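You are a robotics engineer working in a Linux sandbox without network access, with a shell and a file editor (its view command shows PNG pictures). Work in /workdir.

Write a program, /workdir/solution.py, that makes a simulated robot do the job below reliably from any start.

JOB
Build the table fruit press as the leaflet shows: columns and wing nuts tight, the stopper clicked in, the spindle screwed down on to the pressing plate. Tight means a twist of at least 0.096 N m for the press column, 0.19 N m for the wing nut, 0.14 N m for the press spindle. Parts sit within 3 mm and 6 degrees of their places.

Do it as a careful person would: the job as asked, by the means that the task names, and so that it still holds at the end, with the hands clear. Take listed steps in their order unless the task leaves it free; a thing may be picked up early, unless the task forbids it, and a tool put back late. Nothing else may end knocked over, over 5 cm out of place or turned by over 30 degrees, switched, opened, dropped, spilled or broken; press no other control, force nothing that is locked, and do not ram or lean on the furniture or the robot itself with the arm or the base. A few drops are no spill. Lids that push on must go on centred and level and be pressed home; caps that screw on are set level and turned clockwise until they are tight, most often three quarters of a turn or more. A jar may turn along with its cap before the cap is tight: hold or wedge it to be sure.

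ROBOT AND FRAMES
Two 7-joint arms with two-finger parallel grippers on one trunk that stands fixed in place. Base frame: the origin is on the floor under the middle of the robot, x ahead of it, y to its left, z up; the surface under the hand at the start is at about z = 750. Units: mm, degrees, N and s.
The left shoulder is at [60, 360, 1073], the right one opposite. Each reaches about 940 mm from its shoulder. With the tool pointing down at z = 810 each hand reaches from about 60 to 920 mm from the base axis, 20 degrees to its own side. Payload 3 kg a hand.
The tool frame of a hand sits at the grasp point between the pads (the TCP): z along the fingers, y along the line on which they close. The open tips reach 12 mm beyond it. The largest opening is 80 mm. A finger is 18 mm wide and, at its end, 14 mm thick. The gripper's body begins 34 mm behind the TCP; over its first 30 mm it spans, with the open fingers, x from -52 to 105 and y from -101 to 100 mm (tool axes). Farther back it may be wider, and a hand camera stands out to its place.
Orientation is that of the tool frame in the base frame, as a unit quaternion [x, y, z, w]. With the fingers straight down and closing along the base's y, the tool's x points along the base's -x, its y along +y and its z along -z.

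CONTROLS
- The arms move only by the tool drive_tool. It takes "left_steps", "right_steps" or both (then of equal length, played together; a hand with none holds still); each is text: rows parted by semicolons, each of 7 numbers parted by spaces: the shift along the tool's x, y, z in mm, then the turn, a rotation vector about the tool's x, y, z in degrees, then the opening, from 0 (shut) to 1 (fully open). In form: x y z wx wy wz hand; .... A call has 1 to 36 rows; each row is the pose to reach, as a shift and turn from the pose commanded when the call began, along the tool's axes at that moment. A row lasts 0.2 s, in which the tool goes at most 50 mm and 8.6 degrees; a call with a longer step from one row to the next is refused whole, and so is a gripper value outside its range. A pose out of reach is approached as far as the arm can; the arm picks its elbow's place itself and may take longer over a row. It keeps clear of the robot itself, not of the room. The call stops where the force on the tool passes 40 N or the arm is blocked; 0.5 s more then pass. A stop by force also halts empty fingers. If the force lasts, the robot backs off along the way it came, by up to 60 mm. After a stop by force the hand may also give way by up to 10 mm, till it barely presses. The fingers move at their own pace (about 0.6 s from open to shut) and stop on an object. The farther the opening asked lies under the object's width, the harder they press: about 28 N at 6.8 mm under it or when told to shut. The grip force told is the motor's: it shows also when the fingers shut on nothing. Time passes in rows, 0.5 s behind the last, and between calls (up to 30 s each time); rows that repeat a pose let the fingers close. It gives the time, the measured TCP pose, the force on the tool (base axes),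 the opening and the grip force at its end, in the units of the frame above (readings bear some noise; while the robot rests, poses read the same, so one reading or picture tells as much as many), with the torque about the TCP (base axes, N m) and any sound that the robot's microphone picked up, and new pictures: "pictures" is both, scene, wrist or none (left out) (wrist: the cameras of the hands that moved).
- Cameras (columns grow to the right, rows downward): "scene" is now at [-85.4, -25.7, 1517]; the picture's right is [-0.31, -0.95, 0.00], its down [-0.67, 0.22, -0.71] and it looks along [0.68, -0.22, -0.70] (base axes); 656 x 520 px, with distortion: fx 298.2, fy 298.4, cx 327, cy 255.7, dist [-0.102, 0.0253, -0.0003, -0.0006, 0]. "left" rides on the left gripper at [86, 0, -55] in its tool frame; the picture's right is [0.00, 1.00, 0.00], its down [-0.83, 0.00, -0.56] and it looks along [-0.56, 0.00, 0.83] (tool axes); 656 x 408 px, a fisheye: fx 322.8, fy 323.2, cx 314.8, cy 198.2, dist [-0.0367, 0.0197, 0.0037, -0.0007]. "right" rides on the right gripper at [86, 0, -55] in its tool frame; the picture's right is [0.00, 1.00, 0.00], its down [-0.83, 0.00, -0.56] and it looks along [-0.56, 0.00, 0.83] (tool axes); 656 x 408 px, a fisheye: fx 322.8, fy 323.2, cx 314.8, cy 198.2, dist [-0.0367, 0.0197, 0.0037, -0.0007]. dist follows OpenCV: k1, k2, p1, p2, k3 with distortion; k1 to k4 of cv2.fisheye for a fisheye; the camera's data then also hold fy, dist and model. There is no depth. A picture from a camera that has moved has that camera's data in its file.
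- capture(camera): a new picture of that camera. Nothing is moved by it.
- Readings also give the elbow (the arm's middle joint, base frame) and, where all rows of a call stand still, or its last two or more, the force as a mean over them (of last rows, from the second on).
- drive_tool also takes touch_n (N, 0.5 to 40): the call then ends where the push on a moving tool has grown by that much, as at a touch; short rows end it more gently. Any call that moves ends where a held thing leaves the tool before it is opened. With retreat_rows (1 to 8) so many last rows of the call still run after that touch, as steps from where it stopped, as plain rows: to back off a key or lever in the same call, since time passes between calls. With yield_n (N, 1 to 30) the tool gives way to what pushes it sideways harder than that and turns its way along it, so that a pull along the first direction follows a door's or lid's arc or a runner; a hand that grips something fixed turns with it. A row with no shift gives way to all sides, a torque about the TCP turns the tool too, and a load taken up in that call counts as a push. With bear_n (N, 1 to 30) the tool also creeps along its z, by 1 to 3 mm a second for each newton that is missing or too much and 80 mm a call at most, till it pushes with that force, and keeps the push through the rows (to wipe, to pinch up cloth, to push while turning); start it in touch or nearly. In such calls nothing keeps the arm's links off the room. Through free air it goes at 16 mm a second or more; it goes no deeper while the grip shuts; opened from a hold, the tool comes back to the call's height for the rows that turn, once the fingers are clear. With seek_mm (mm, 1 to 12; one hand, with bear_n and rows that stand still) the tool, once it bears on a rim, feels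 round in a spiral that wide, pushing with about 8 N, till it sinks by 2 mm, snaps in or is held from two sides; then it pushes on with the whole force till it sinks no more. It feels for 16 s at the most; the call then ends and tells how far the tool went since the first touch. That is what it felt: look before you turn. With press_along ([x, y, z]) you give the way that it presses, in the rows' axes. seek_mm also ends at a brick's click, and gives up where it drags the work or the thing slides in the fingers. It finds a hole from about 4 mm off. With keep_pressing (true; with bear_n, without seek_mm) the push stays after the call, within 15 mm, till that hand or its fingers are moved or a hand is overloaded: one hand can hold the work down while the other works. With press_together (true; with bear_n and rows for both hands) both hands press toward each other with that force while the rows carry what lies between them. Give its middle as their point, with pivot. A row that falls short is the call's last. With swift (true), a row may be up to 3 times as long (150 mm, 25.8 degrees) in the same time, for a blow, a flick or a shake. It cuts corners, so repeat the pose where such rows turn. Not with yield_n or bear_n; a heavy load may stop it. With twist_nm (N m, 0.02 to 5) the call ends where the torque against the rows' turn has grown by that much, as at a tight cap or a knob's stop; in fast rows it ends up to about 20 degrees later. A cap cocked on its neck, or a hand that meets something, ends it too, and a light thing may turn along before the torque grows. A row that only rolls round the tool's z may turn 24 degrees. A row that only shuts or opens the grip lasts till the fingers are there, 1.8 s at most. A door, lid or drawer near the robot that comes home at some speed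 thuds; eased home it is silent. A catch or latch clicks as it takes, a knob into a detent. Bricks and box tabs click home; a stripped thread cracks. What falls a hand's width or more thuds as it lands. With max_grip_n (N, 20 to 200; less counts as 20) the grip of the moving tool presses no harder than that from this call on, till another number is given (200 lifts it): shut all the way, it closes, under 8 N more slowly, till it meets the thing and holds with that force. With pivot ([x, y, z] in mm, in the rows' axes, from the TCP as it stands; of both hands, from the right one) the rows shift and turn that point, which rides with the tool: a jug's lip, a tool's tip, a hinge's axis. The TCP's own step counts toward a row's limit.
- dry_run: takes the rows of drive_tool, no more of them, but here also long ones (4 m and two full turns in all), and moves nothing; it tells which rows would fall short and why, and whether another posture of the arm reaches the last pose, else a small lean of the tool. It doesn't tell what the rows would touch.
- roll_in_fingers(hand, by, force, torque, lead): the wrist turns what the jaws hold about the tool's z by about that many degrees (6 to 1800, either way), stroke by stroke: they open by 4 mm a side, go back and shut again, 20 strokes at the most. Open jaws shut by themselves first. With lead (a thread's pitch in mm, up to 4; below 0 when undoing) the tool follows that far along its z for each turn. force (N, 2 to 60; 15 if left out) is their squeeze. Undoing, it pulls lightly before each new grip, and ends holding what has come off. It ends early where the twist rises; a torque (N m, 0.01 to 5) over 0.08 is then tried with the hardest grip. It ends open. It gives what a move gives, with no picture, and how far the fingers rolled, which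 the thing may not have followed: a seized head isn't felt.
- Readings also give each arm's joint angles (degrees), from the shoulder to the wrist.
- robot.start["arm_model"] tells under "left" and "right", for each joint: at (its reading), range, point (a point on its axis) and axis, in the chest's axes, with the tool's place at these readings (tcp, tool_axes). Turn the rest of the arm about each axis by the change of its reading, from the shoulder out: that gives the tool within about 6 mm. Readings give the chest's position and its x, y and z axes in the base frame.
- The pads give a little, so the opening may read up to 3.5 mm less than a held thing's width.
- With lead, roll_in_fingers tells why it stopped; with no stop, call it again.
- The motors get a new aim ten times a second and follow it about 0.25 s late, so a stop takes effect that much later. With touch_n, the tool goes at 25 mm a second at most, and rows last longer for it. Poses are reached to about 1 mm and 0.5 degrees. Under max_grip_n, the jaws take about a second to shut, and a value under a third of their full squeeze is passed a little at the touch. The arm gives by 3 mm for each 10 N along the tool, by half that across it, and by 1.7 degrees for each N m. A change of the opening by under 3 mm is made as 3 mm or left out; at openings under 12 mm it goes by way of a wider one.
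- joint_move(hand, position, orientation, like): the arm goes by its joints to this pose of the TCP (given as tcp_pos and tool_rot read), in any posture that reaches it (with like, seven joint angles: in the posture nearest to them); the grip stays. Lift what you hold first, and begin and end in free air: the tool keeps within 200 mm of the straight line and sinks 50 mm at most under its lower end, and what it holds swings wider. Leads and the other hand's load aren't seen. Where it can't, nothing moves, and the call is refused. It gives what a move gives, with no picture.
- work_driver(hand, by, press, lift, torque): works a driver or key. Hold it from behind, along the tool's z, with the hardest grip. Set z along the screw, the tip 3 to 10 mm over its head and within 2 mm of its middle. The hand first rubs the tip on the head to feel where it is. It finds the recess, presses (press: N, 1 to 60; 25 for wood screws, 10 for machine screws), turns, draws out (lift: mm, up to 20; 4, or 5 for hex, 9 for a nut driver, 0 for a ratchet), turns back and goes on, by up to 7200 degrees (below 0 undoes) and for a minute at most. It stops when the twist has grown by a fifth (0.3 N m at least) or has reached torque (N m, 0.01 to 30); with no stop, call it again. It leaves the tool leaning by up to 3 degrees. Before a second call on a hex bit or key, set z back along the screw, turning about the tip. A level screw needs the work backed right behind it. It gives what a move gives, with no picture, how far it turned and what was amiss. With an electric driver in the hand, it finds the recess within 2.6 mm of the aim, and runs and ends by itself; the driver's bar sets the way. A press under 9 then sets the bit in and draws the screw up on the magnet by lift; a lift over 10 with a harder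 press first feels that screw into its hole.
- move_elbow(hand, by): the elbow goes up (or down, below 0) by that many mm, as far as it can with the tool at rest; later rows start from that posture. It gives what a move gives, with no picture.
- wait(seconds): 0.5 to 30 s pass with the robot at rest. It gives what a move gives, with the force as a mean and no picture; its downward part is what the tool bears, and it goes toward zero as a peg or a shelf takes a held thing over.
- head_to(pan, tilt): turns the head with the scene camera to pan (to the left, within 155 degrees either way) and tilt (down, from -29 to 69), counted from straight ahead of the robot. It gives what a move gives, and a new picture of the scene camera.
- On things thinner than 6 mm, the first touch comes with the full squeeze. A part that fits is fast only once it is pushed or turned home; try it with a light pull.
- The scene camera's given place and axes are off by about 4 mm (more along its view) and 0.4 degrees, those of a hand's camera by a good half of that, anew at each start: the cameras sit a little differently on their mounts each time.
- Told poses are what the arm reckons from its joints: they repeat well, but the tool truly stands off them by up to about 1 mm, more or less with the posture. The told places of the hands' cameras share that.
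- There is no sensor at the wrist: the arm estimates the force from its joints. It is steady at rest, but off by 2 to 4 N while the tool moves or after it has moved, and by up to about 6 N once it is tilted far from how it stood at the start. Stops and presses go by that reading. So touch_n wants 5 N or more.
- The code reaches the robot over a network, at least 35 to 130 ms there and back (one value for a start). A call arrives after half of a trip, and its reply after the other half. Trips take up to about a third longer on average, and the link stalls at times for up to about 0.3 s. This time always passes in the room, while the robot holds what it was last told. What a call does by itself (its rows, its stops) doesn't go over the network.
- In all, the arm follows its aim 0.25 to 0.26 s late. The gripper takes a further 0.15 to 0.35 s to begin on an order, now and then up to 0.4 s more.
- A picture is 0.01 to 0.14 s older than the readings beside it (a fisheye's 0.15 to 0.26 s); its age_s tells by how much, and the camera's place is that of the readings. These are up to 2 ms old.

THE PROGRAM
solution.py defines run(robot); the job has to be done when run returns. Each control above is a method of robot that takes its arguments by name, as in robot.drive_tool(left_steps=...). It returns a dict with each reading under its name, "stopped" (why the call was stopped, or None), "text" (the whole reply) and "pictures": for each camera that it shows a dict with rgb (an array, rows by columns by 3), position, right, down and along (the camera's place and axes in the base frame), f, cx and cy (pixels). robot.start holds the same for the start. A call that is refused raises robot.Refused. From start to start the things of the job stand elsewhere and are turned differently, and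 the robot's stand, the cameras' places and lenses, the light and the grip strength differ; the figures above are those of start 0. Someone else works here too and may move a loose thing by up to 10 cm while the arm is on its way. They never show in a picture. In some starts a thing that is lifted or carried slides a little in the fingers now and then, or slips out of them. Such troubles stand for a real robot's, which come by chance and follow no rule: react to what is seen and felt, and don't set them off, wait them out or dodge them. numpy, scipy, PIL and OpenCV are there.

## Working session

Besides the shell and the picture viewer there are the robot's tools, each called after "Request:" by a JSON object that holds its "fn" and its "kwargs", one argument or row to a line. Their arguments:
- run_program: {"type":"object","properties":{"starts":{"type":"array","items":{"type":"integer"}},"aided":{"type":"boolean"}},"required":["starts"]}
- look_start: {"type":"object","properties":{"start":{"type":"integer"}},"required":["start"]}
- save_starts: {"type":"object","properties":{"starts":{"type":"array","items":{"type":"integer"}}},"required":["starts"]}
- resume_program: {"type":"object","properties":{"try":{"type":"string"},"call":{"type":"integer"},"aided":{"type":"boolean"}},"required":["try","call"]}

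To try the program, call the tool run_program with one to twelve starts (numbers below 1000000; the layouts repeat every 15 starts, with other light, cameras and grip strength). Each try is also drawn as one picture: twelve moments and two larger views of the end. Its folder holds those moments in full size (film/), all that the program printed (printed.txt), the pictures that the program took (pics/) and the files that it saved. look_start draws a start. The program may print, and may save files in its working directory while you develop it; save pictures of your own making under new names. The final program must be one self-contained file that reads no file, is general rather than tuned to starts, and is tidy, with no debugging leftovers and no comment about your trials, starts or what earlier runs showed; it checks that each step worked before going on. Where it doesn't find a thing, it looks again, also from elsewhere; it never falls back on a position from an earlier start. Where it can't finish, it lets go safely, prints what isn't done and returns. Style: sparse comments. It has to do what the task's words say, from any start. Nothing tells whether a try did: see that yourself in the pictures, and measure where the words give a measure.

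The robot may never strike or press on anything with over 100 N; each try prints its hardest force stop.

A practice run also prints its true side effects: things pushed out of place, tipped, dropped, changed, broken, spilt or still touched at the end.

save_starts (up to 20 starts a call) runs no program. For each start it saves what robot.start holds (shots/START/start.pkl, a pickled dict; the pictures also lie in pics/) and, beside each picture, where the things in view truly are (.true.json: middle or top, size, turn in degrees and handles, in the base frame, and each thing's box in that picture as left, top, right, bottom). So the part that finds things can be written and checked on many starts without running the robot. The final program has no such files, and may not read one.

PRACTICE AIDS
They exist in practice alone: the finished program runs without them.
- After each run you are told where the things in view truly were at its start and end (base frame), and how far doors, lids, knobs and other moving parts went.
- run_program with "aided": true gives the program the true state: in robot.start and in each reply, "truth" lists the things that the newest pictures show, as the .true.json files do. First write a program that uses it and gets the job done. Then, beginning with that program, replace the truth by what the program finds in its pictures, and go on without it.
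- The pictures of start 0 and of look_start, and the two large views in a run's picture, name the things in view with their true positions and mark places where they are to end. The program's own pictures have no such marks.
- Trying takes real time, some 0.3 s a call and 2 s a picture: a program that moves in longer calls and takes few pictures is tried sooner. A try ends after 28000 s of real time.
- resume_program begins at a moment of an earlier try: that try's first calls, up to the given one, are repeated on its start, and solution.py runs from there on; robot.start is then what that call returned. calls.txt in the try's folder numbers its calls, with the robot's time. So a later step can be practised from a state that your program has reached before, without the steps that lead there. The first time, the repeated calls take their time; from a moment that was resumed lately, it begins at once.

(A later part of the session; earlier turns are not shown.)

```bash
cd /workdir; cat src/40_plan.py; cat src/20_shapes.py
```

```text
# ---------------------------------------------------------------- planning

Grasp = collections.namedtuple('Grasp', 'pose opening width short cost rough')
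Goal = collections.namedtuple('Goal', 'host local depth cost')
Leg = collections.namedtuple('Leg', 'cost arm grasp source goal')
BACK = frame(-35 * Z)
MOST_LEAN = 63


def skin(low, high, step):
    """Points on the faces of a box."""
    lines = [np.linspace(a, b, int(np.ceil((b - a) / step)) + 1) for a, b in zip(low, high)]
    points = np.stack(np.meshgrid(*lines), -1).reshape(-1, 3)
    return points[(np.isclose(points, low) | np.isclose(points, high)).any(1)]


BODY = np.concatenate([skin(piece.min(0), piece.max(0), 17) for piece in PALM.pieces + CAMERA.pieces])
TIP = np.concatenate([skin((-9, 0, -7), (9, 14, 12), 6.4)] + [
    skin((-10, inner, z), (10, outer, z), 10) for z, inner, outer in ((-13, 2, 18), (-19, 4, 22), (-25, 5, 26), (-32, 8, 26))])
FACE = skin((-7, 0, -4.5), (7, 0, 10.5), 1.3)


def tips(gap):
    return carry(np.array(fingers(gap)), TIP).reshape(-1, 3)


def meets(shape, points, margin=0):
    points = points[((points > shape.points.min(0) - 2) & (points < shape.points.max(0) + 2)).all(1)]
    return ((shape.planes[..., :3] @ points.T + shape.planes[..., 3:]).max(1) < margin).any()


def holds(shape, grasp):
    """Whether both pads meet the part, and nothing else of the hand does."""
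    coming = np.concatenate([np.r_[tips(grasp.opening), BODY] - back * Z for back in (0, 12, 24)])
    pads = [carry(grasp.pose @ finger, FACE) for finger in fingers(grasp.width - 4)]
    return (all(meets(shape, pad) for pad in pads) and not meets(shape, carry(grasp.pose, coming), 1.5)
            and not meets(shape, carry(grasp.pose, tips(grasp.width + 1.5))))


def grasps(kind, down):
    """The ways to take a part that rests with this direction of it downward, as tool poses in its frame."""
    found, lying = [], abs(down[2]) < 0.9
    for grip, sign, skew in itertools.product(kind.grips, (1, -1), (0, -8, 8, -16, 16)):
        y = sign * (grip.axis if grip.axis is not None else unit(np.cross(Z, down)) if lying else Y)
        if grip.level and abs(dot(y, down)) < 0.5:
            y = turn(down, skew) @ unit(y - dot(y, down) * down)
        elif skew:
            continue
        below = unit(down - dot(down, y) * y)
        low = (kind.shape.points @ down).max() - grip.point @ down < 35
        for pitch in np.arange(-180, 180, 7.5):
            z = turn(y, pitch) @ (unit(y[2] * y - Z) if abs(y[2]) < 0.5 else below)
            if dot(z, down) < np.cos(np.radians(MOST_LEAN)) or abs(dot(y, down)) > 0.65:
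                continue
            for short, spare in itertools.product((0, 2, 4, 6, 7.5, 9) if low or lying else (0, 3), (12, 7)):
                pose = frame(grip.point - short * below - 3 * z, np.array([np.cross(y, z), y, z]).T)
                cost = grip.cost + 0.1 * short + (short / 7) ** 4 + 0.8 * (spare < 12) + abs(skew) / 6
                rough = grip.rough or bool(kind.thread and (pitch or short))
                found.append(Grasp(pose, grip.width + spare, grip.width, short, cost, rough))
    return found


def strain(arm, tools, relief, lift=0):
    """What tool poses cost the arm: infinite where it can't take them, also when lifted."""
    far, bend, roll, joints = arm.posture(tools)
    raised = tools.copy()
    raised[:, 2, 3] += lift
    far = np.maximum(far, arm.posture(raised)[0])
    cost = (np.degrees(np.arccos(np.clip(-tools[:, 2, 2], -1, 1))) / 35) ** 2 + abs(roll) / 900
    for value, easy, scale, most in ((far, 690, 22, 716), (bend, 5, 22, 45), (abs(roll), 135, 16, 158)):
        cost += np.where(value < most, (np.maximum(value - easy, 0) / scale) ** 2, np.inf)
    for pose in arm.shunned:
        cost += 4 * (norm(tools[:, :3, 3] - pose[:3, 3], axis=1) < 45) * ((tools[:, :3, :3] * pose[:3, :3]).sum((1, 2)) > 2.9)
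    return np.where(relief.rise(joints, 40) < -55, cost, np.inf)


def charge(cost, tools, relief, checks):
    """Adds to the cost of each pose at which points of the hand come too near to things."""
    for points, widen, margin, price in checks:
        live = np.flatnonzero(np.isfinite(cost))
        for some in np.array_split(live, len(live) * len(points) // 100000 + 1):
            cost[some] += np.where(relief.rise(carry(tools[some], points), widen) > -margin, price, 0)
    return cost


def sight(relief, targets, tools):
    """Whether the way from each target to the hand's camera is free."""
    way = carry(tools, LENS[None, :3, 3]) - targets[:, None]
    return relief.rise(targets[:, None] + way * np.linspace(0.08, 0.8, 19)[:, None]) < 0


def prices(arm, options, poses, wanted, relief, lift):
    """The cost of holding a part with each grasp at each pose, for the wanted pairs."""
    table = np.full((len(options), len(poses)), np.inf)
    hands, lift = np.array([option.pose for option in options]), np.broadcast_to(lift, len(poses))
    wanted = wanted & (hands[:, :3, 2] @ -poses[:, 2, :3].T > np.cos(np.radians(MOST_LEAN)))
    sizes = np.array([(option.opening, option.width) for option in options])
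    for opening, width in np.unique(sizes, axis=0):
        rows, columns = np.nonzero(wanted & (sizes == (opening, width)).all(1)[:, None])
        near = np.r_[tips(opening), tips(width)[::3]]
        checks = ((BODY[::11], 9, 5, np.inf), (near[::9], 2, 1, np.inf), (near, 2, 1, np.inf), (BODY, 9, 5, np.inf),
                  (carry(BACK, near[::3]), 5, 1, np.inf), (carry(BACK, BODY), 9, 5, np.inf),
                  (near[::2], 5, 1, 0.6), (BODY[::3], 18, 12, 0.6))
        for first in range(0, len(rows), 5000):
            row, column = rows[first:first + 5000], columns[first:first + 5000]
            tools = poses[column] @ hands[row]
            cost = charge(strain(arm, tools, relief, lift[column]), tools, relief, checks)
            table[row, column] = cost + 0.4 * ~sight(relief, poses[column, :3, 3] + 25 * Z, moved_up(tools, 25))
    return table


def moved_up(poses, by):
    return frame(by * Z) @ poses


def legs(arms, kind, sources, goals, here, there):
    """For each of the poses in which a part may rest, the cheapest way to one of the goals, or None."""
    every, best = grasps(kind, downward(sources[0])) if goals else [], [None] * len(sources)
    sources, targets = np.array(sources), np.array([goal.host.pose @ goal.local for goal in goals])
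    final = np.array([goal.host.shape is BASE for goal in goals])
    for arm, first in itertools.product(arms, range(0, len(every), 300)):
        options = every[first:first + 300]
        allowed = ~np.outer([option.rough for option in options], final)
        probe = prices(arm, options, sources, allowed.any(1)[:, None], here, 30) if len(sources) < 50 else None
        leave = prices(arm, options, targets, allowed if probe is None else allowed & np.isfinite(probe).any(1)[:, None],
                       there, np.where(final, 90, 30)) + [goal.cost for goal in goals]
        live = [np.isfinite(row).any() and holds(kind.shape, option) for option, row in zip(options, leave)]
        take = prices(arm, options, sources, np.array(live)[:, None], here, 30) if probe is None else probe
        total = take + np.where(live, leave.min(1) + [option.cost for option in options], np.inf)[:, None]
        total += norm(sources[:, :3, 3] - arm.pose[:3, 3], axis=1) / 1200
        for source, option in enumerate(total.argmin(0)):
            if total[option, source] < (best[source].cost if best[source] else np.inf):
                best[source] = Leg(total[option, source], arm, options[option], sources[source],
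                                   goals[leave[option].argmin()])
    return best


def takings(part):
    """The poses in which a part may be gripped as if it stood so, each with a cost."""
    if part.kind.rounded:
        return [(spun(part.pose, Z, a), 0) for a in range(0, 360, 15)]
    if part.shape is SLAT:
        flipped = spun(part.pose, X if abs(part.pose[2, 0]) > 0.7 else Y, 180, SLAT.middle)
        return [(pose, 0) for pose in (part.pose, flipped) if pose[2, 2] > -0.25]
    skews = (0, -4, 4, -8, 8, -11, 11, -14, 14) if part.shape is BAR else (0,)
    return [(spun(part.pose, Y, a, (0, 0, 13)), abs(a) / 4) for a in skews]


def places(kind, host, holes, others):
    """Goals at those of the seats or stands that are empty."""
    step = 15 if kind.rounded or kind.thread else 180
    return [Goal(host, spun(local, Z, a), depth, 0) for local, depth in holes for a in range(0, 360, step)
            if all(norm((host.pose @ local - thing.pose)[:3, 3]) > 15 for thing in others if thing.shape is kind.shape)]


def stands(kind, board, things, avoid=()):
    """Goals at those stands that no part is in the way of."""
    loose = Relief([thing for thing in things if isinstance(thing, Part)])
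    return [goal for goal in places(kind, board, kind.stands, things)
            if not loose.height(carry(board.pose @ goal.local, kind.shape.points[::7]), 5).any()
            and all(norm(((board.pose @ goal.local)[:3, 3] - point)[:2]) > reach for point, reach in avoid)]


def spots(kind, rest, board, relief, near, avoid=()):
    """Goals on bare, flat ground."""
    shape, found = kind.shape, []
    cloud = np.concatenate([scale * (shape.points[::len(shape.points) // 70 + 1] - shape.middle) for scale in (1, 0.6, 0.2)])
    centres = grid(np.arange(-122, 160, 35), np.arange(-490, 491, 35))
    for yaw in range(0, 360, 30):
        rot = turn(Z, yaw) @ rest
        points = carry(board.pose, centres[:, None] + cloud @ rot.T)
        top = relief.height(points, 12).max(1)
        flat = (top - relief.height(points, -6).min(1) < 0.7) & (abs(top - board.pose[2, 3] + 6) < 7)
        for point, reach in avoid:
            flat &= norm((points - point)[..., :2], axis=2).min(1) > reach
        costs = norm((points.mean(1) - near)[:, :2], axis=1) / 400
        costs += sum(0.5 * (relief.height(points, widen).max(1) > top + 13) for widen in (22, 40))
        for centre, level, cost in zip(centres[flat], top[flat] - board.pose[2, 3], costs[flat]):
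            pose = at_height(frame(centre - rot @ shape.middle, rot), level - (shape.points @ rot[2]).min())
            found.append(Goal(board, pose, 0, cost))
    return found


def leaning(kind, goals, down):
    """The goals, and the same with the part let go while it still leans towards how it rested before."""
    found = list(goals)
    if goals and not goals[0].depth:
        first = goals[0].local
        way, points = between(downward(first), down), kind.shape.points
        for angle in {min(most, norm(way)) for most in (12, 24, 34)}:
            if angle > 1:
                lean = spun(np.eye(4), unit(way), -angle, kind.shape.middle)
                rise = frame((carry(first, points)[:, 2].min() - carry(first @ lean, points)[:, 2].min()) * Z)
                found += [goal._replace(local=rise @ goal.local @ lean, cost=goal.cost + (angle / 19) ** 2) for goal in goals]
    return found


def route(arms, part, base, board, now, later, direct=True, avoid=()):
    """The first leg of the cheapest way to a seat, by way of stands or bare ground if need be.

    The things stand as in `now` for that leg and as in `later` for those after it. `avoid` holds points,
    each with the distance that the part is to keep from it.
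    """
    sources, extras = zip(*takings(part))
    kind, down = part.kind, downward(sources[0])
    here, there, both = Relief(now), Relief(later), Relief(now + later)
    rests = [LEVEL] if kind.shape in (HOOP, PLATE, BAR, NUT) else []
    lying = [nearest_rest(kind, rest, down) for rest, _ in kind.rests if rest[2, 2] < 0.9 and (not rests or down[2] > -0.7)]
    rests += sorted(lying, key=lambda rot: rot[2] @ down)[:1]
    stations = [functools.partial(stands, kind, board, now + later, [*avoid, (part.middle, 8)])] * bool(kind.stands) + [
        functools.partial(spots, kind, nearest_rest(kind, rest, down), board, both, part.middle, avoid) for rest in rests]
    onward = places(kind, base, kind.seats, later)
    goals, best = onward if direct else [], None
    for station in [list] + stations:
        stops = station()
        if stops:
            ways = legs(arms, kind, [board.pose @ stop.local for stop in stops], onward, there, there)
            stops = [stop._replace(cost=stop.cost + way.cost + 3) for stop, way in zip(stops, ways) if way]
            goals = leaning(kind, sorted(stops, key=lambda stop: stop.cost)[:700], down)
            onward = onward + goals
        for leg, extra in zip(legs(arms, kind, sources, goals, here, here), extras):
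            if leg and (not best or leg.cost + extra < best.cost):
                best = leg._replace(cost=leg.cost + extra)
        if best and best.cost < 10:
            break
        goals = []
    return best


def viewpoint(arm, target, distance, relief, earlier):
    """The best pose, and its cost, from which the hand's camera sees a point other than as in the earlier views."""
    tools, costs = [], []
    for yaw, lean, farther in itertools.product(range(0, 360, 15), (0, 17, 34), (1, 1.2, 1.5)):
        rot = turn(Z, yaw) @ turn(Y, lean) @ DOWN
        along = rot @ LENS[:3, 2]
        tools.append(frame(target - farther * distance * along - rot @ LENS[:3, 3], rot))
        alike = sum(max(0, 1 - norm(between(unit(target - view.eye), along)) / 50) for view in earlier)
        costs.append(4 * (farther - 1) + 4 * alike)
    tools = np.array(tools)
    costs += strain(arm, tools, relief) + abs(arm.posture(tools)[2] - arm.posture(arm.aim)[2]) / 250
    costs += 3 * ~sight(relief, np.tile(target + 4 * Z, (len(tools), 1)), tools)
    costs = charge(costs, tools, relief, [(np.r_[tips(80), BODY][::2], 22, 18, np.inf)])
    return costs.min(), tools[costs.argmin()]


def overpass(arm, start, goal, relief, points):
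    """The two corners of a way up, across and down that keeps the points clear of things."""
    level = max(start[2, 3], goal[2, 3])
    poses = np.array([at_height(start, level)] + arm.steps(at_height(start, level), [at_height(goal, level)], 20, 8))
    cloud = carry(poses, points)
    rise = max(0, relief.rise(cloud, 22).max() + 18, relief.rise(arm.posture(poses)[3], 40).max() + 60)
    if norm((goal - start)[:2, 3]) > 60:
        rise = max(rise, 880 - cloud[..., 2].min())
    return [arm.in_reach(at_height(pose, level + rise)) for pose in (start, goal)]


# ---------------------------------------------------------------- shapes

def placed(edges, pose):
    vectors = (edges[:, 3:12].reshape(-1, 3) @ pose[:3, :3].T).reshape(-1, 9)
    return np.c_[carry(pose, edges[:, :3]), vectors, edges[:, 12:]]


def prism(outline, low, high, pose=np.eye(4), smooth=False, hollow=False, seen=True, hard=True):
    """A convex solid: its face planes and points along its edges.

    An edge point is a row of place, direction, two face normals, sharpness and length.
    """
    ring = np.c_[np.array(outline, float), np.zeros(len(outline))]
    sides = np.roll(ring, -1, 0) - ring
    normals = np.cross(sides, Z) / norm(sides, axis=1)[:, None]
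    facing = -normals if hollow else normals
    spacing = 3 if seen else 8
    rows = []

    def edge(start, way, one, two, sharp, bulge=False):
        count = max(1, round(norm(way) / spacing))
        for k in range(count):
            point, along = start + way * (k + 0.5) / count, way / norm(way)
            if bulge:
                point[:2] *= norm(start[:2]) / norm(point[:2])
                along = np.cross(Z, point) / norm(point[:2])
            rows.append([*point, *along, *one, *two, sharp, norm(way) / count])

    for k, corner in enumerate(ring):
        edge(corner + low * Z, sides[k], facing[k], -Z, True, smooth)
        edge(corner + high * Z, sides[k], facing[k], Z, True, smooth)
        if not hollow:
            edge(corner + low * Z, (high - low) * Z, facing[k - 1], facing[k], not smooth)
    planes = np.r_[np.c_[normals, -(normals * ring).sum(1)], [[0, 0, -1, low], [0, 0, 1, -high]]]
    planes = planes[np.arange(18) % len(planes)] @ inverse(pose)
    return dict(edges=placed(np.array(rows), pose), planes=planes, seen=seen, hard=hard and not hollow)


def block(x0, x1, y0, y1, z0, z1, pose=np.eye(4), **how):
    return prism([(x0, y0), (x1, y0), (x1, y1), (x0, y1)], z0, z1, pose, **how)


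def rod(radius, low, high, x=0, y=0, rot=np.eye(3), z=0, **how):
    outline = [radius * heading(a)[:2] for a in np.arange(16) * 22.5]
    return prism(outline, low, high, frame((x, y, z), rot), smooth=True, **how)


def tube(inner, outer, low, high):
    """A ring: round edges for the eye, straight pieces for what it hides and blocks."""
    a, b = heading(-15)[:2], heading(15)[:2]
    corner = min(1.04 * inner, outer - 1.5)
    pieces = [prism([corner * a, outer * a, outer * b, corner * b], low, high, frame(rot=turn(Z, 30 * k)), seen=False)
              for k in range(12)]
    return [rod(outer, low, high, hard=False), rod(inner, low, high, hollow=True), *pieces]


def lathe(*profile):
    """The outline, for the eye alone, of a smooth body with these radii at these heights."""
    points = np.array([(radius, 0, z) for radius, z in profile], float)
    ways = np.diff(points, axis=0)
    normals, lengths = unit(np.cross(Y, ways)), norm(ways, axis=1)
    rows = [[*point, *Y, *one, *two, 0, 0.39 * point[0]] for point, one, two in zip(points[1:], normals, normals[1:])]
    for point, way, normal, length, count in zip(points, ways, normals, lengths, np.ceil(lengths / 3)):
        rows += [[*(point + way * share), *unit(way), *turn(Z, -11.25) @ normal, *turn(Z, 11.25) @ normal, 0, length / count]
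                 for share in (np.arange(count) + 0.5) / count]
    edges = [placed(np.array(rows), frame(rot=turn(Z, 22.5 * k))) for k in range(16)]
    return dict(edges=np.concatenate(edges), seen=True, hard=False)


class Shape:
    def __init__(self, *solids):
        hard = [solid for solid in solids if solid['hard']]
        self.edges = np.concatenate([solid['edges'] for solid in solids if solid['seen']] or [np.zeros((0, 14))])
        self.planes = np.array([solid['planes'] for solid in hard])
        self.pieces = [solid['edges'][:, :3] for solid in hard]
        self.points = np.concatenate(self.pieces)
        self.middle = (self.points.min(0) + self.points.max(0)) / 2
        self.radius = norm(self.points - self.middle, axis=1).max()


class Thing:
    def __init__(self, shape, pose):
        self.shape = shape
        self.pose = self.first_pose = pose

    @property
    def middle(self):
        return carry(self.pose, self.shape.middle)


# Sizes are those of the kit. Parts have their origin at the foot, with z up as they are mounted.
SIDEWAYS = turn(X, 90)
POCKETS = [frame(50 * heading(36 * k), turn(Z, 36 * k)) for k in range(10)]
SLOTS = [frame((x, 188 + 46 * k, 4)) for k in range(5) for x in (-78, -22)]
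WING = [(7, 1.5), (19.4, 13), (18.7, 20.4), (12, 20.2), (7, 9)]

BASE = Shape(
    *tube(82, 85, 18, 40), *tube(42, 59.6, 24, 40), rod(82, 18, 24, seen=False),
    *[block(-4.6, 4.6, -11.6, 11.6, 24, 40, pocket, hollow=True) for pocket in POCKETS],
    *[block(-69.7, 69.7, y - 13.5, y + 13.5, 0, 17.6) for y in (-105, 105)],
    *[block(-15.4, 15.4, y - 18.5, y + 18.5, 17.6, 35.4) for y in (-102.6, 102.6)],
    *[rod(3.8, 35.4, 49.5, 0, y) for y in (-105, 105)],
    rod(10, 23, 24.5, -71), rod(5.3, 24, 24.5, -71, hollow=True))
BOARD = Shape(
    block(-140, 190, -410, 410, -12, 0),
    block(-102, -78, -202, -178, 0, 12.3), rod(5, 0, 12.3, -90, -190, hollow=True),
    block(-33.3, 3.3, -323.3, -286.7, 0, 26), rod(6.2, 0, 26, -15, -305, hollow=True),
    *[rod(3.5, 0, 8, x, y) for x, y in ((-90, -270), (-90, -340), (-15, -190), (50, -190))],
    *[block(135, 165, y - 5, y + 5, 0, 10) for y in (-50, 50)],
    *[block(x - 6, x + 6, y - 14.7, y + 14.7, 0, 8.7) for x in (-77, 77) for y in (-105, 105)],
    *[block(-49.5, 49.5, y - 6, y + 6, 0, 8.7) for y in (-127, 127)],
    block(-89.6, -10.4, 170, 390, 0, 17.5),
    *[block(-4.8, 4.8, -12, 12, 0, 13.5, slot, hollow=True) for slot in SLOTS])
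LABEL = Shape(block(-133, -111, -55, 55, 0, 0.3))
TABLE = Shape(block(0, 825, -618, 618, -5, 0))
LEAFLET = Shape(block(0, 4, -210, 210, 3, 301, frame(rot=turn(Y, 29))))

STOPPER = Shape(rod(4.7, 0, 7), rod(7.7, 7, 25), rod(9, 25, 37), rod(7.6, 38.3, 38.4))
COLUMN = Shape(rod(8, 0, 97), rod(4, 97, 127))
SLAT = Shape(block(-4.3, 4.3, -11.5, 11.5, 0, 84.5))
HOOP = Shape(rod(58.2, 0, 18.8, hard=False), rod(46.4, 16, 18.8, hollow=True), *tube(46.4, 60, 0, 18.8)[2:],
             block(58.2, 77, -6.6, 6.6, 0, 19), block(-77, -58.2, -6.6, 6.6, 0, 19))
PLATE = Shape(rod(40.5, 0, 12), rod(14, 12, 98.5))
BAR = Shape(block(-15, 15, -120, 120, 0, 18), rod(13, 18, 22), rod(6.5, 0, 22, hollow=True),
            *[rod(4.5, 0, 18, 0, y, hollow=True) for y in (-105, 105)])
NUT = Shape(rod(8.3, 0, 10.1), rod(4, 0, 10.1, hollow=True),
            *[prism(WING, -1.75, 1.75, frame(rot=turn(Z, a) @ SIDEWAYS)) for a in (0, 180)])
SPINDLE = Shape(lathe((0, -1), (2, -0.6), (3.7, 0.6), (4.6, 2.4), (4.85, 4), (4.85, 62.6)), rod(2.5, -1, 2, seen=False),
                rod(5.2, 2, 62.6, seen=False), rod(9.8, 62.6, 79), rod(4.85, -41.5, 41.5, rot=turn(Y, 90), z=71.7))

FINGER = Shape(block(-9, 9, 0, 14, -7, 12, seen=False),
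               prism([(0, -7), (14, -7), (26, -25), (26, -34), (8, -34)][::-1], -10, 10,
                     frame(rot=np.array([Y, Z, X]).T), seen=False))
PAD = Shape(block(-8.7, 8.7, 0, 9.3, -6.3, 8.8), block(8.6, 8.7, 9.3, 14.2, -6, 9))
PAD.edges = PAD.edges[(PAD.edges[:, 1] > 2) & ((PAD.edges[:, 1] < 9) | (PAD.edges[:, 0] > 8.65) & (PAD.edges[:, 5] > 0.9))]
PALM = Shape(block(-22, 22, -102, 102, -100, -33, seen=False), block(-54, -22, -20, 20, -86, -43, seen=False))
CAMERA = Shape(block(70, 110, -17, 17, -84, -45, seen=False), block(22, 70, -15, 15, -100, -72, seen=False))
LENS = frame((86, 0, -55), np.array([[0, -0.8265, -0.563], [1, 0, 0], [0, -0.563, 0.8265]]))


def fingers(gap):
    return [frame(gap / 2 * y, np.array([X, y, Z])) for y in (Y, -Y)]
```

```bash
cd /workdir; cat dev/t31.py; python3 dev/t31.py "016*" column
```

```text
"""twist readings of every stroke: python3 t31.py GLOB kind"""
import re,sys,glob
for d in sorted(glob.glob('/workdir/runs/'+sys.argv[1])):
    on=False; out=[]; rec=[]
    for l in open(d+'/log.txt'):
        if '> screw ' in l:
            on=sys.argv[2] in l
            if on: out.append('\n%s:'%d[-3:]); y=None; tot=0; rec=[]
        m=re.search(r'screw/(\w+) n(\d+) .* Y(-?\d+) g([\d.]+) .* T(-?[\d.]+) q',l)
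        if on and m:
            w,n,Y,g,T=m.groups(); Y=int(Y); T=float(T)
            if w=='stroke':
                if y is not None: tot+=y-Y
                rec.append((T,'torque' in l))
            if w=='fingers' and rec:
                out.append('%d[%s%s]'%(tot,'*' if rec[0][1] else '',' '.join('%d'%round(100*(t-T)) for t,_ in rec))); rec=[]
            y=Y
    print(' '.join(out[:60]))

t32: 0[-4] 280[-3] 560[2] 841[1 9] 1122[3 8] 1403[31 9] 1465[*-9 18] 
t32: 0[-2] 280[-16] 561[-8] 841[6 1] 1120[-16 17] 1140[*-1 15] 1258[*-8 15] 1400[-28 34] 1478[*36 21]

t38: 0[3] 281[2] 562[1] 842[-2 -2] 1123[14 19] 1183[*4 13] 1402[22 10] 
t38: 0[6] 89[*3 20] 280[15 8] 561[7 8] 
t38: 0[-2] 281[-1] 561[-7] 842[-15 1] 1012[*-7 11] 1123[5 31] 1403[1 25]

t39: 0[1] 281[2] 562[1] 842[-14 1] 955[*-21 28] 
t39: 0[-4] 280[-3] 560[-6] 840[2 3] 1121[5 -4] 1401[15 6] 1517[*-5 18] 1682[17 0] 1737[*-38 21]

t44: 0[4] 280[-2] 561[6] 842[-5 -2] 1122[0 4] 1403[7 2] 1490[*-9 17] 1684[10 5] 1965[8 7] 2245[8 10] 
t44: 280[-3 4] 549[*24 17] 
t44: 0[-8] 280[3] 560[-2] 840[-3 -2] 1120[8 -5] 1400[1 -3] 1574[*10 19] 1680[-3 -4] 1960[-9 -3] 2240[1 -8] 
t44: 280[4 -7] 561[0 -9] 794[*7 18] 841[12 -8] 1122[0 -2] 
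t44: 7[9 3] 287[12 -2] 343[*-12 19] 567[5 -5] 847[0 -2] 1127[4 0] 
t44: 280[-2 0] 560[9 -3] 840[12 -3] 1120[19 2] 1400[14 -3] 
t44: 7[0 -2] 124[*0 19] 289[5 -4] 569[8 -5] 849[7 -3] 1129[3 -3] 1409[1 5] 
t44: 280[5 0] 560[9 -1] 734[*7 21] 840[0 -10] 924[*8 18] 1121[4 -5] 
t44:

t46: 0[-12] 280[3] 560[8] 840[7 12] 1121[36 17] 
t46: 0[-5] 281[5] 562[-12] 842[-23 -24] 1122[37 18]

t49: 0[0] 281[0] 562[-11] 843[5 11] 1123[10 9] 1403[29 12] 1683[9 12] 
t49: 0[1] 281[-7] 562[-7] 843[-10 -6] 1124[23 11] 1405[8 7] 1686[24 7]

t50: 0[-3] 280[0] 560[0] 840[-4 1] 1015[*3 21] 1121[16 3] 1235[*1 25] 
t50: 0[0] 280[-3] 
t50: 0[-1] 280[-4 5] 561[7 4] 842[11 2] 1122[0 7] 1402[2 6] 1682[0 5] 
t50: 281[-5 4] 561[19 5] 675[*12 25]

t52: 0[5] 280[0] 561[-5] 841[9 0] 999[*2 0] 1122[35 18] 
t52: 0[-2] 281[-1] 562[0] 842[-4 -2] 1122[0 11] 1233[*-9 21] 1402[6 11] 1682[2 13] 1962[-15 14] 2242[16 9] 
t52: 280[-2 9] 560[6 13] 763[*22 14]

t55: 0[-2] 280[0] 561[1] 841[-3 -1] 966[*-12 24] 1120[18 18] 
t55: 0[3] 281[-1] 562[-4] 842[-1 1] 998[*16 21] 1122[22 16]

t56: 0[1] 281[-2] 562[5] 843[-9 -2] 965[*0 15] 1020[*-7 18] 
t56: 0[-2] 280[-5] 560[-1] 841[-23 -2] 956[*-13 9] 1120[8 33] 1139[*-12 15]

t57: 0[1] 280[1] 561[-1] 841[6 1] 1121[27 15] 1187[*6 24] 
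t57: 0[-4] 281[11] 562[11] 843[0 10] 984[*14 12] 1123[9 16] 1403[5 19] 1455[*8 24]

t58: 0[-1] 280[3] 560[1] 840[-2 -1] 1028[*11 19] 1119[26 17] 
t58: 0[-8] 280[-1] 561[0] 842[0 0] 1122[16 14] 1402[20 18]
```

```bash
cd /workdir; cat dev/wrap.py; ls runs/016_start44; head -c 1500 runs/016_start44/printed.txt
```

```text
# ======================= development wrapper (not part of the final program)
import sys as _sys, resource as _rs, pickle as _pk, time as _tm, traceback as _tb
np.set_printoptions(suppress=True, precision=1, linewidth=200)
_LOG = open('log.txt', 'w', buffering=1); _EV = []; _S = dict(n=0, t=0, t0=_tm.time(), truth=None)
_NAMES = {id(v): k for k, v in list(globals().items()) if isinstance(v, Shape)}
def log(*a): _LOG.write('%4d %6.1f ' % (_S['n'], _S['t']) + ' '.join(str(x) for x in a) + '\n')
_print = print
def print(*a):
    log('PRINT', *a); _print(int(_S['t']), *a); e = _sys.exc_info()[1]
    if e and not isinstance(e, (Trouble, _Cap)): log(_tb.format_exc())
class _Cap(BaseException): pass
class _Proxy:
    def __init__(s, r): s.r, s.start, s.Refused = r, r.start, r.Refused
    def __getattr__(s, name):
        def call(**kw):
            if _S['t'] > CAP: raise _Cap()
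            who = [f.name for f in _tb.extract_stack()[:-1] if f.name not in ('drive', 'move', 'shift', 'w', '<module>')][-2:]
            try: r = getattr(s.r, name)(**kw)
            except s.Refused as e: _S['n'] += 1; log('  REFUSED', name, who, e, str(kw)[:600]); raise
            _S['n'] += 1; _S['t'] = r.get('time', _S['t'])
            side = 'left' if 'left_steps' in kw or 'left' in (kw.get('hand'), kw.get('camera')) else 'right'
            if name == 'capture': _S['truth'] = r.get('truth'); log('  .capture', side)
            elif name == 'dry_run': log('  .dry', side, r['text'][:230])
            else:
                q = frame(r[side + '_tcp_pos'], Rotation.from_quat(r[side + '_tool_rot']).as_matrix()); a = _S['job'].arms[side == 'left']
                sp = a.split(q); rows = kw.get(side + '_steps', '').count(';') + 1
                log('  .%s %s/%s n%d' % (side[0], *who, rows), sp[:3], 'L%.0f Y%.0f' % (norm(sp[3:6]), sp[6]), 'g%.1f' % r[side + '_finger_gap'], 'F', np.array(r[side + '_ft_force']).round(), 'T%.2f' % r[side + '_ft_torque'][2],
                    'q', [int(x) for x in r[side + '_joint angles'][2::2]], (r['stopped'] or '')[:110], r.get('heard') or '', r.get('fingers rolled') or '')
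            return r
        return call
def _pp(p): return 'None' if p is None else '%s t%.1f y%.0f' % (p[:3, 3], tilt(p), bearing(p[:3, 0]))
def _true(shape, pose):
    nm = _NAMES[id(shape)].lower(); c = carry(pose, shape.middle)
    ts = [t for t in _S['truth'] or [] if nm in t['name'] and norm(t['centre'] - c) < 150]
    if not ts: return ''
    t = min(ts, key=lambda t: norm(t['centre'] - c)); return '| est-true %s tilt %s' % (c - t['centre'], t['tilt'])
def _ev(tag, shape, views, things, p0, p1, score):
    _EV.append(dict(tag=tag, n=_S['n'], shape=_NAMES[id(shape)], views=[(getattr(v, 'n', 0), getattr(v, 'side', 'scene'), v.pose, v.gap) for v in views],
                    things=[(_NAMES[id(t.shape)], t.pose) for t in things], p0=p0, p1=p1, score=score))
    log('EV%d' % (len(_EV) - 1), tag, _NAMES[id(shape)], '%.2f' % score, _pp(p1), '' if p0 is None or p1 is None else 'd%s r%s' % ((p1 - p0)[:3, 3], rotvec(p1[:3, :3] @ p0[:3, :3].T)), '' if p1 is None else _true(shape, p1))
def _caller(): return [f.name for f in _tb.extract_stack() if f.name != 'w'][-2]
_view, _slid, _locate, _fit, _agree, _still, _insp = Arm.view, slid, locate, fit, agreement, View.still_shows, Job.inspect
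def w(s): v = _view(s); v.n, v.side = _S['n'], s.side; return v
Arm.view = w
def w(shape, pose, pads, view, price): r = _slid(shape, pose, pads, view, price); _ev('see_load', shape, [view], [], pose, r, price); return r
slid = w
def w(s, t, o): r = _still(s, t, o); log('still', r); return r
View.still_shows = w
def w(s, part, views):
    p0 = part.pose; _S['ag'] = []; r = _insp(s, part, views); _ev('inspect', part.shape, views, s.things(part), p0, part.pose, max(_S['ag'], default=0)); return r
Job.inspect = w
def w(kind, views, things, *a): r = _locate(kind, views, things, *a); _ev(_caller(), kind.shape, views, things, None, r[1], r[0]); return r
locate = w
def w(shape, pose, views, things, *a, **k):
    r = _fit(shape, pose, views, things, *a, **k); c = _caller()
    if c not in ('inspect', 'settle', '<listcomp>'): _ev('fit:' + c, shape, views, things, pose, r, 0)
    return r
fit = w
def w(*a):
    r = _agree(*a); c = _caller()
    if c == 'measure_base': log('agreement %.2f' % r)
    _S.setdefault('ag', []).append(r)
    return r
agreement = w
def _trace(name):
    f = getattr(Job, name)
    def w(s, *a, **k):
        log('>', name, *[x.kind.name for x in a if isinstance(x, Part)]); r = f(s, *a, **k)
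        if name == 'plan' and r:
            a, b = [r.arm.split(p @ r.grasp.pose) for p in (r.source, r.goal.host.pose @ r.goal.local)]
            log('LEG %s c%.1f %s %s L%.0f Y%.0f -> %s%s L%.0f Y%.0f grip%s w%.1f short%s' % (r.arm.side, r.cost, 'R' if r.grasp.rough else '', a[:3], norm(a[3:6]), a[6], 'seat' if r.goal.host is s.base else 'stand' if r.goal.depth else 'spot', b[:3], norm(b[3:6]), b[6], r.grasp.pose[:3, 3], r.grasp.width, r.grasp.short))
        if name in ('enter', 'confirm'): log('<', name, r, '' if name != 'enter' else 'left %.1f' % s.left_to_go(*a))
        if name == 'take_stock': log('lens', [(x.lens[:3, 3], rotvec(x.lens[:3, :3])) for x in s.arms])
        if name in ('mount', 'take_stock'): _pk.dump(_EV, open('events.pkl', 'wb')); log('real', int(_tm.time() - _S['t0']), 'cpu', int(_tm.process_time()), 'MB', _rs.getrusage(0).ru_maxrss // 1024)
        return r
    setattr(Job, name, w)
for _n in 'take_stock make_room mount find plan pick put enter confirm screw screw_on click_in clear_round set_aside lay_down review'.split(): _trace(_n)
_init = Job.__init__
def w(s, r): _S['job'] = s; _init(s, r)
Job.__init__ = w
def stage(job, part):
    ready = []
    def step(part):
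        if not part.in_stand: job.find(part)
        leg = job.plan(part)
        if not leg or leg.goal.host is job.base: ready.append(1)
        else: job.transfer(part, leg)
    for _ in range(6):
        if not ready: job.attempt(step, part)
_run = run
def run(robot):
    try: (script or _run)(_Proxy(robot))
    except _Cap: print('time cap')
    except Exception: log(_tb.format_exc()); print(_tb.format_exc()[-500:])
    _pk.dump(_EV, open('events.pkl', 'wb'))
CAP, script = 1500, None
calls.txt
events.pkl
film
film.png
log.txt
pics
printed.txt
solution.py
341 column: it does not get tight
495 column: it does not get tight
562 column: it does not get tight
642 column: it does not get tight
716 column: it does not get tight
806 column: it does not get tight
878 column: it does not get tight
942 column: it does not get tight
1022 column: it does not get tight
1098 column: it does not get tight
1503 time cap
```

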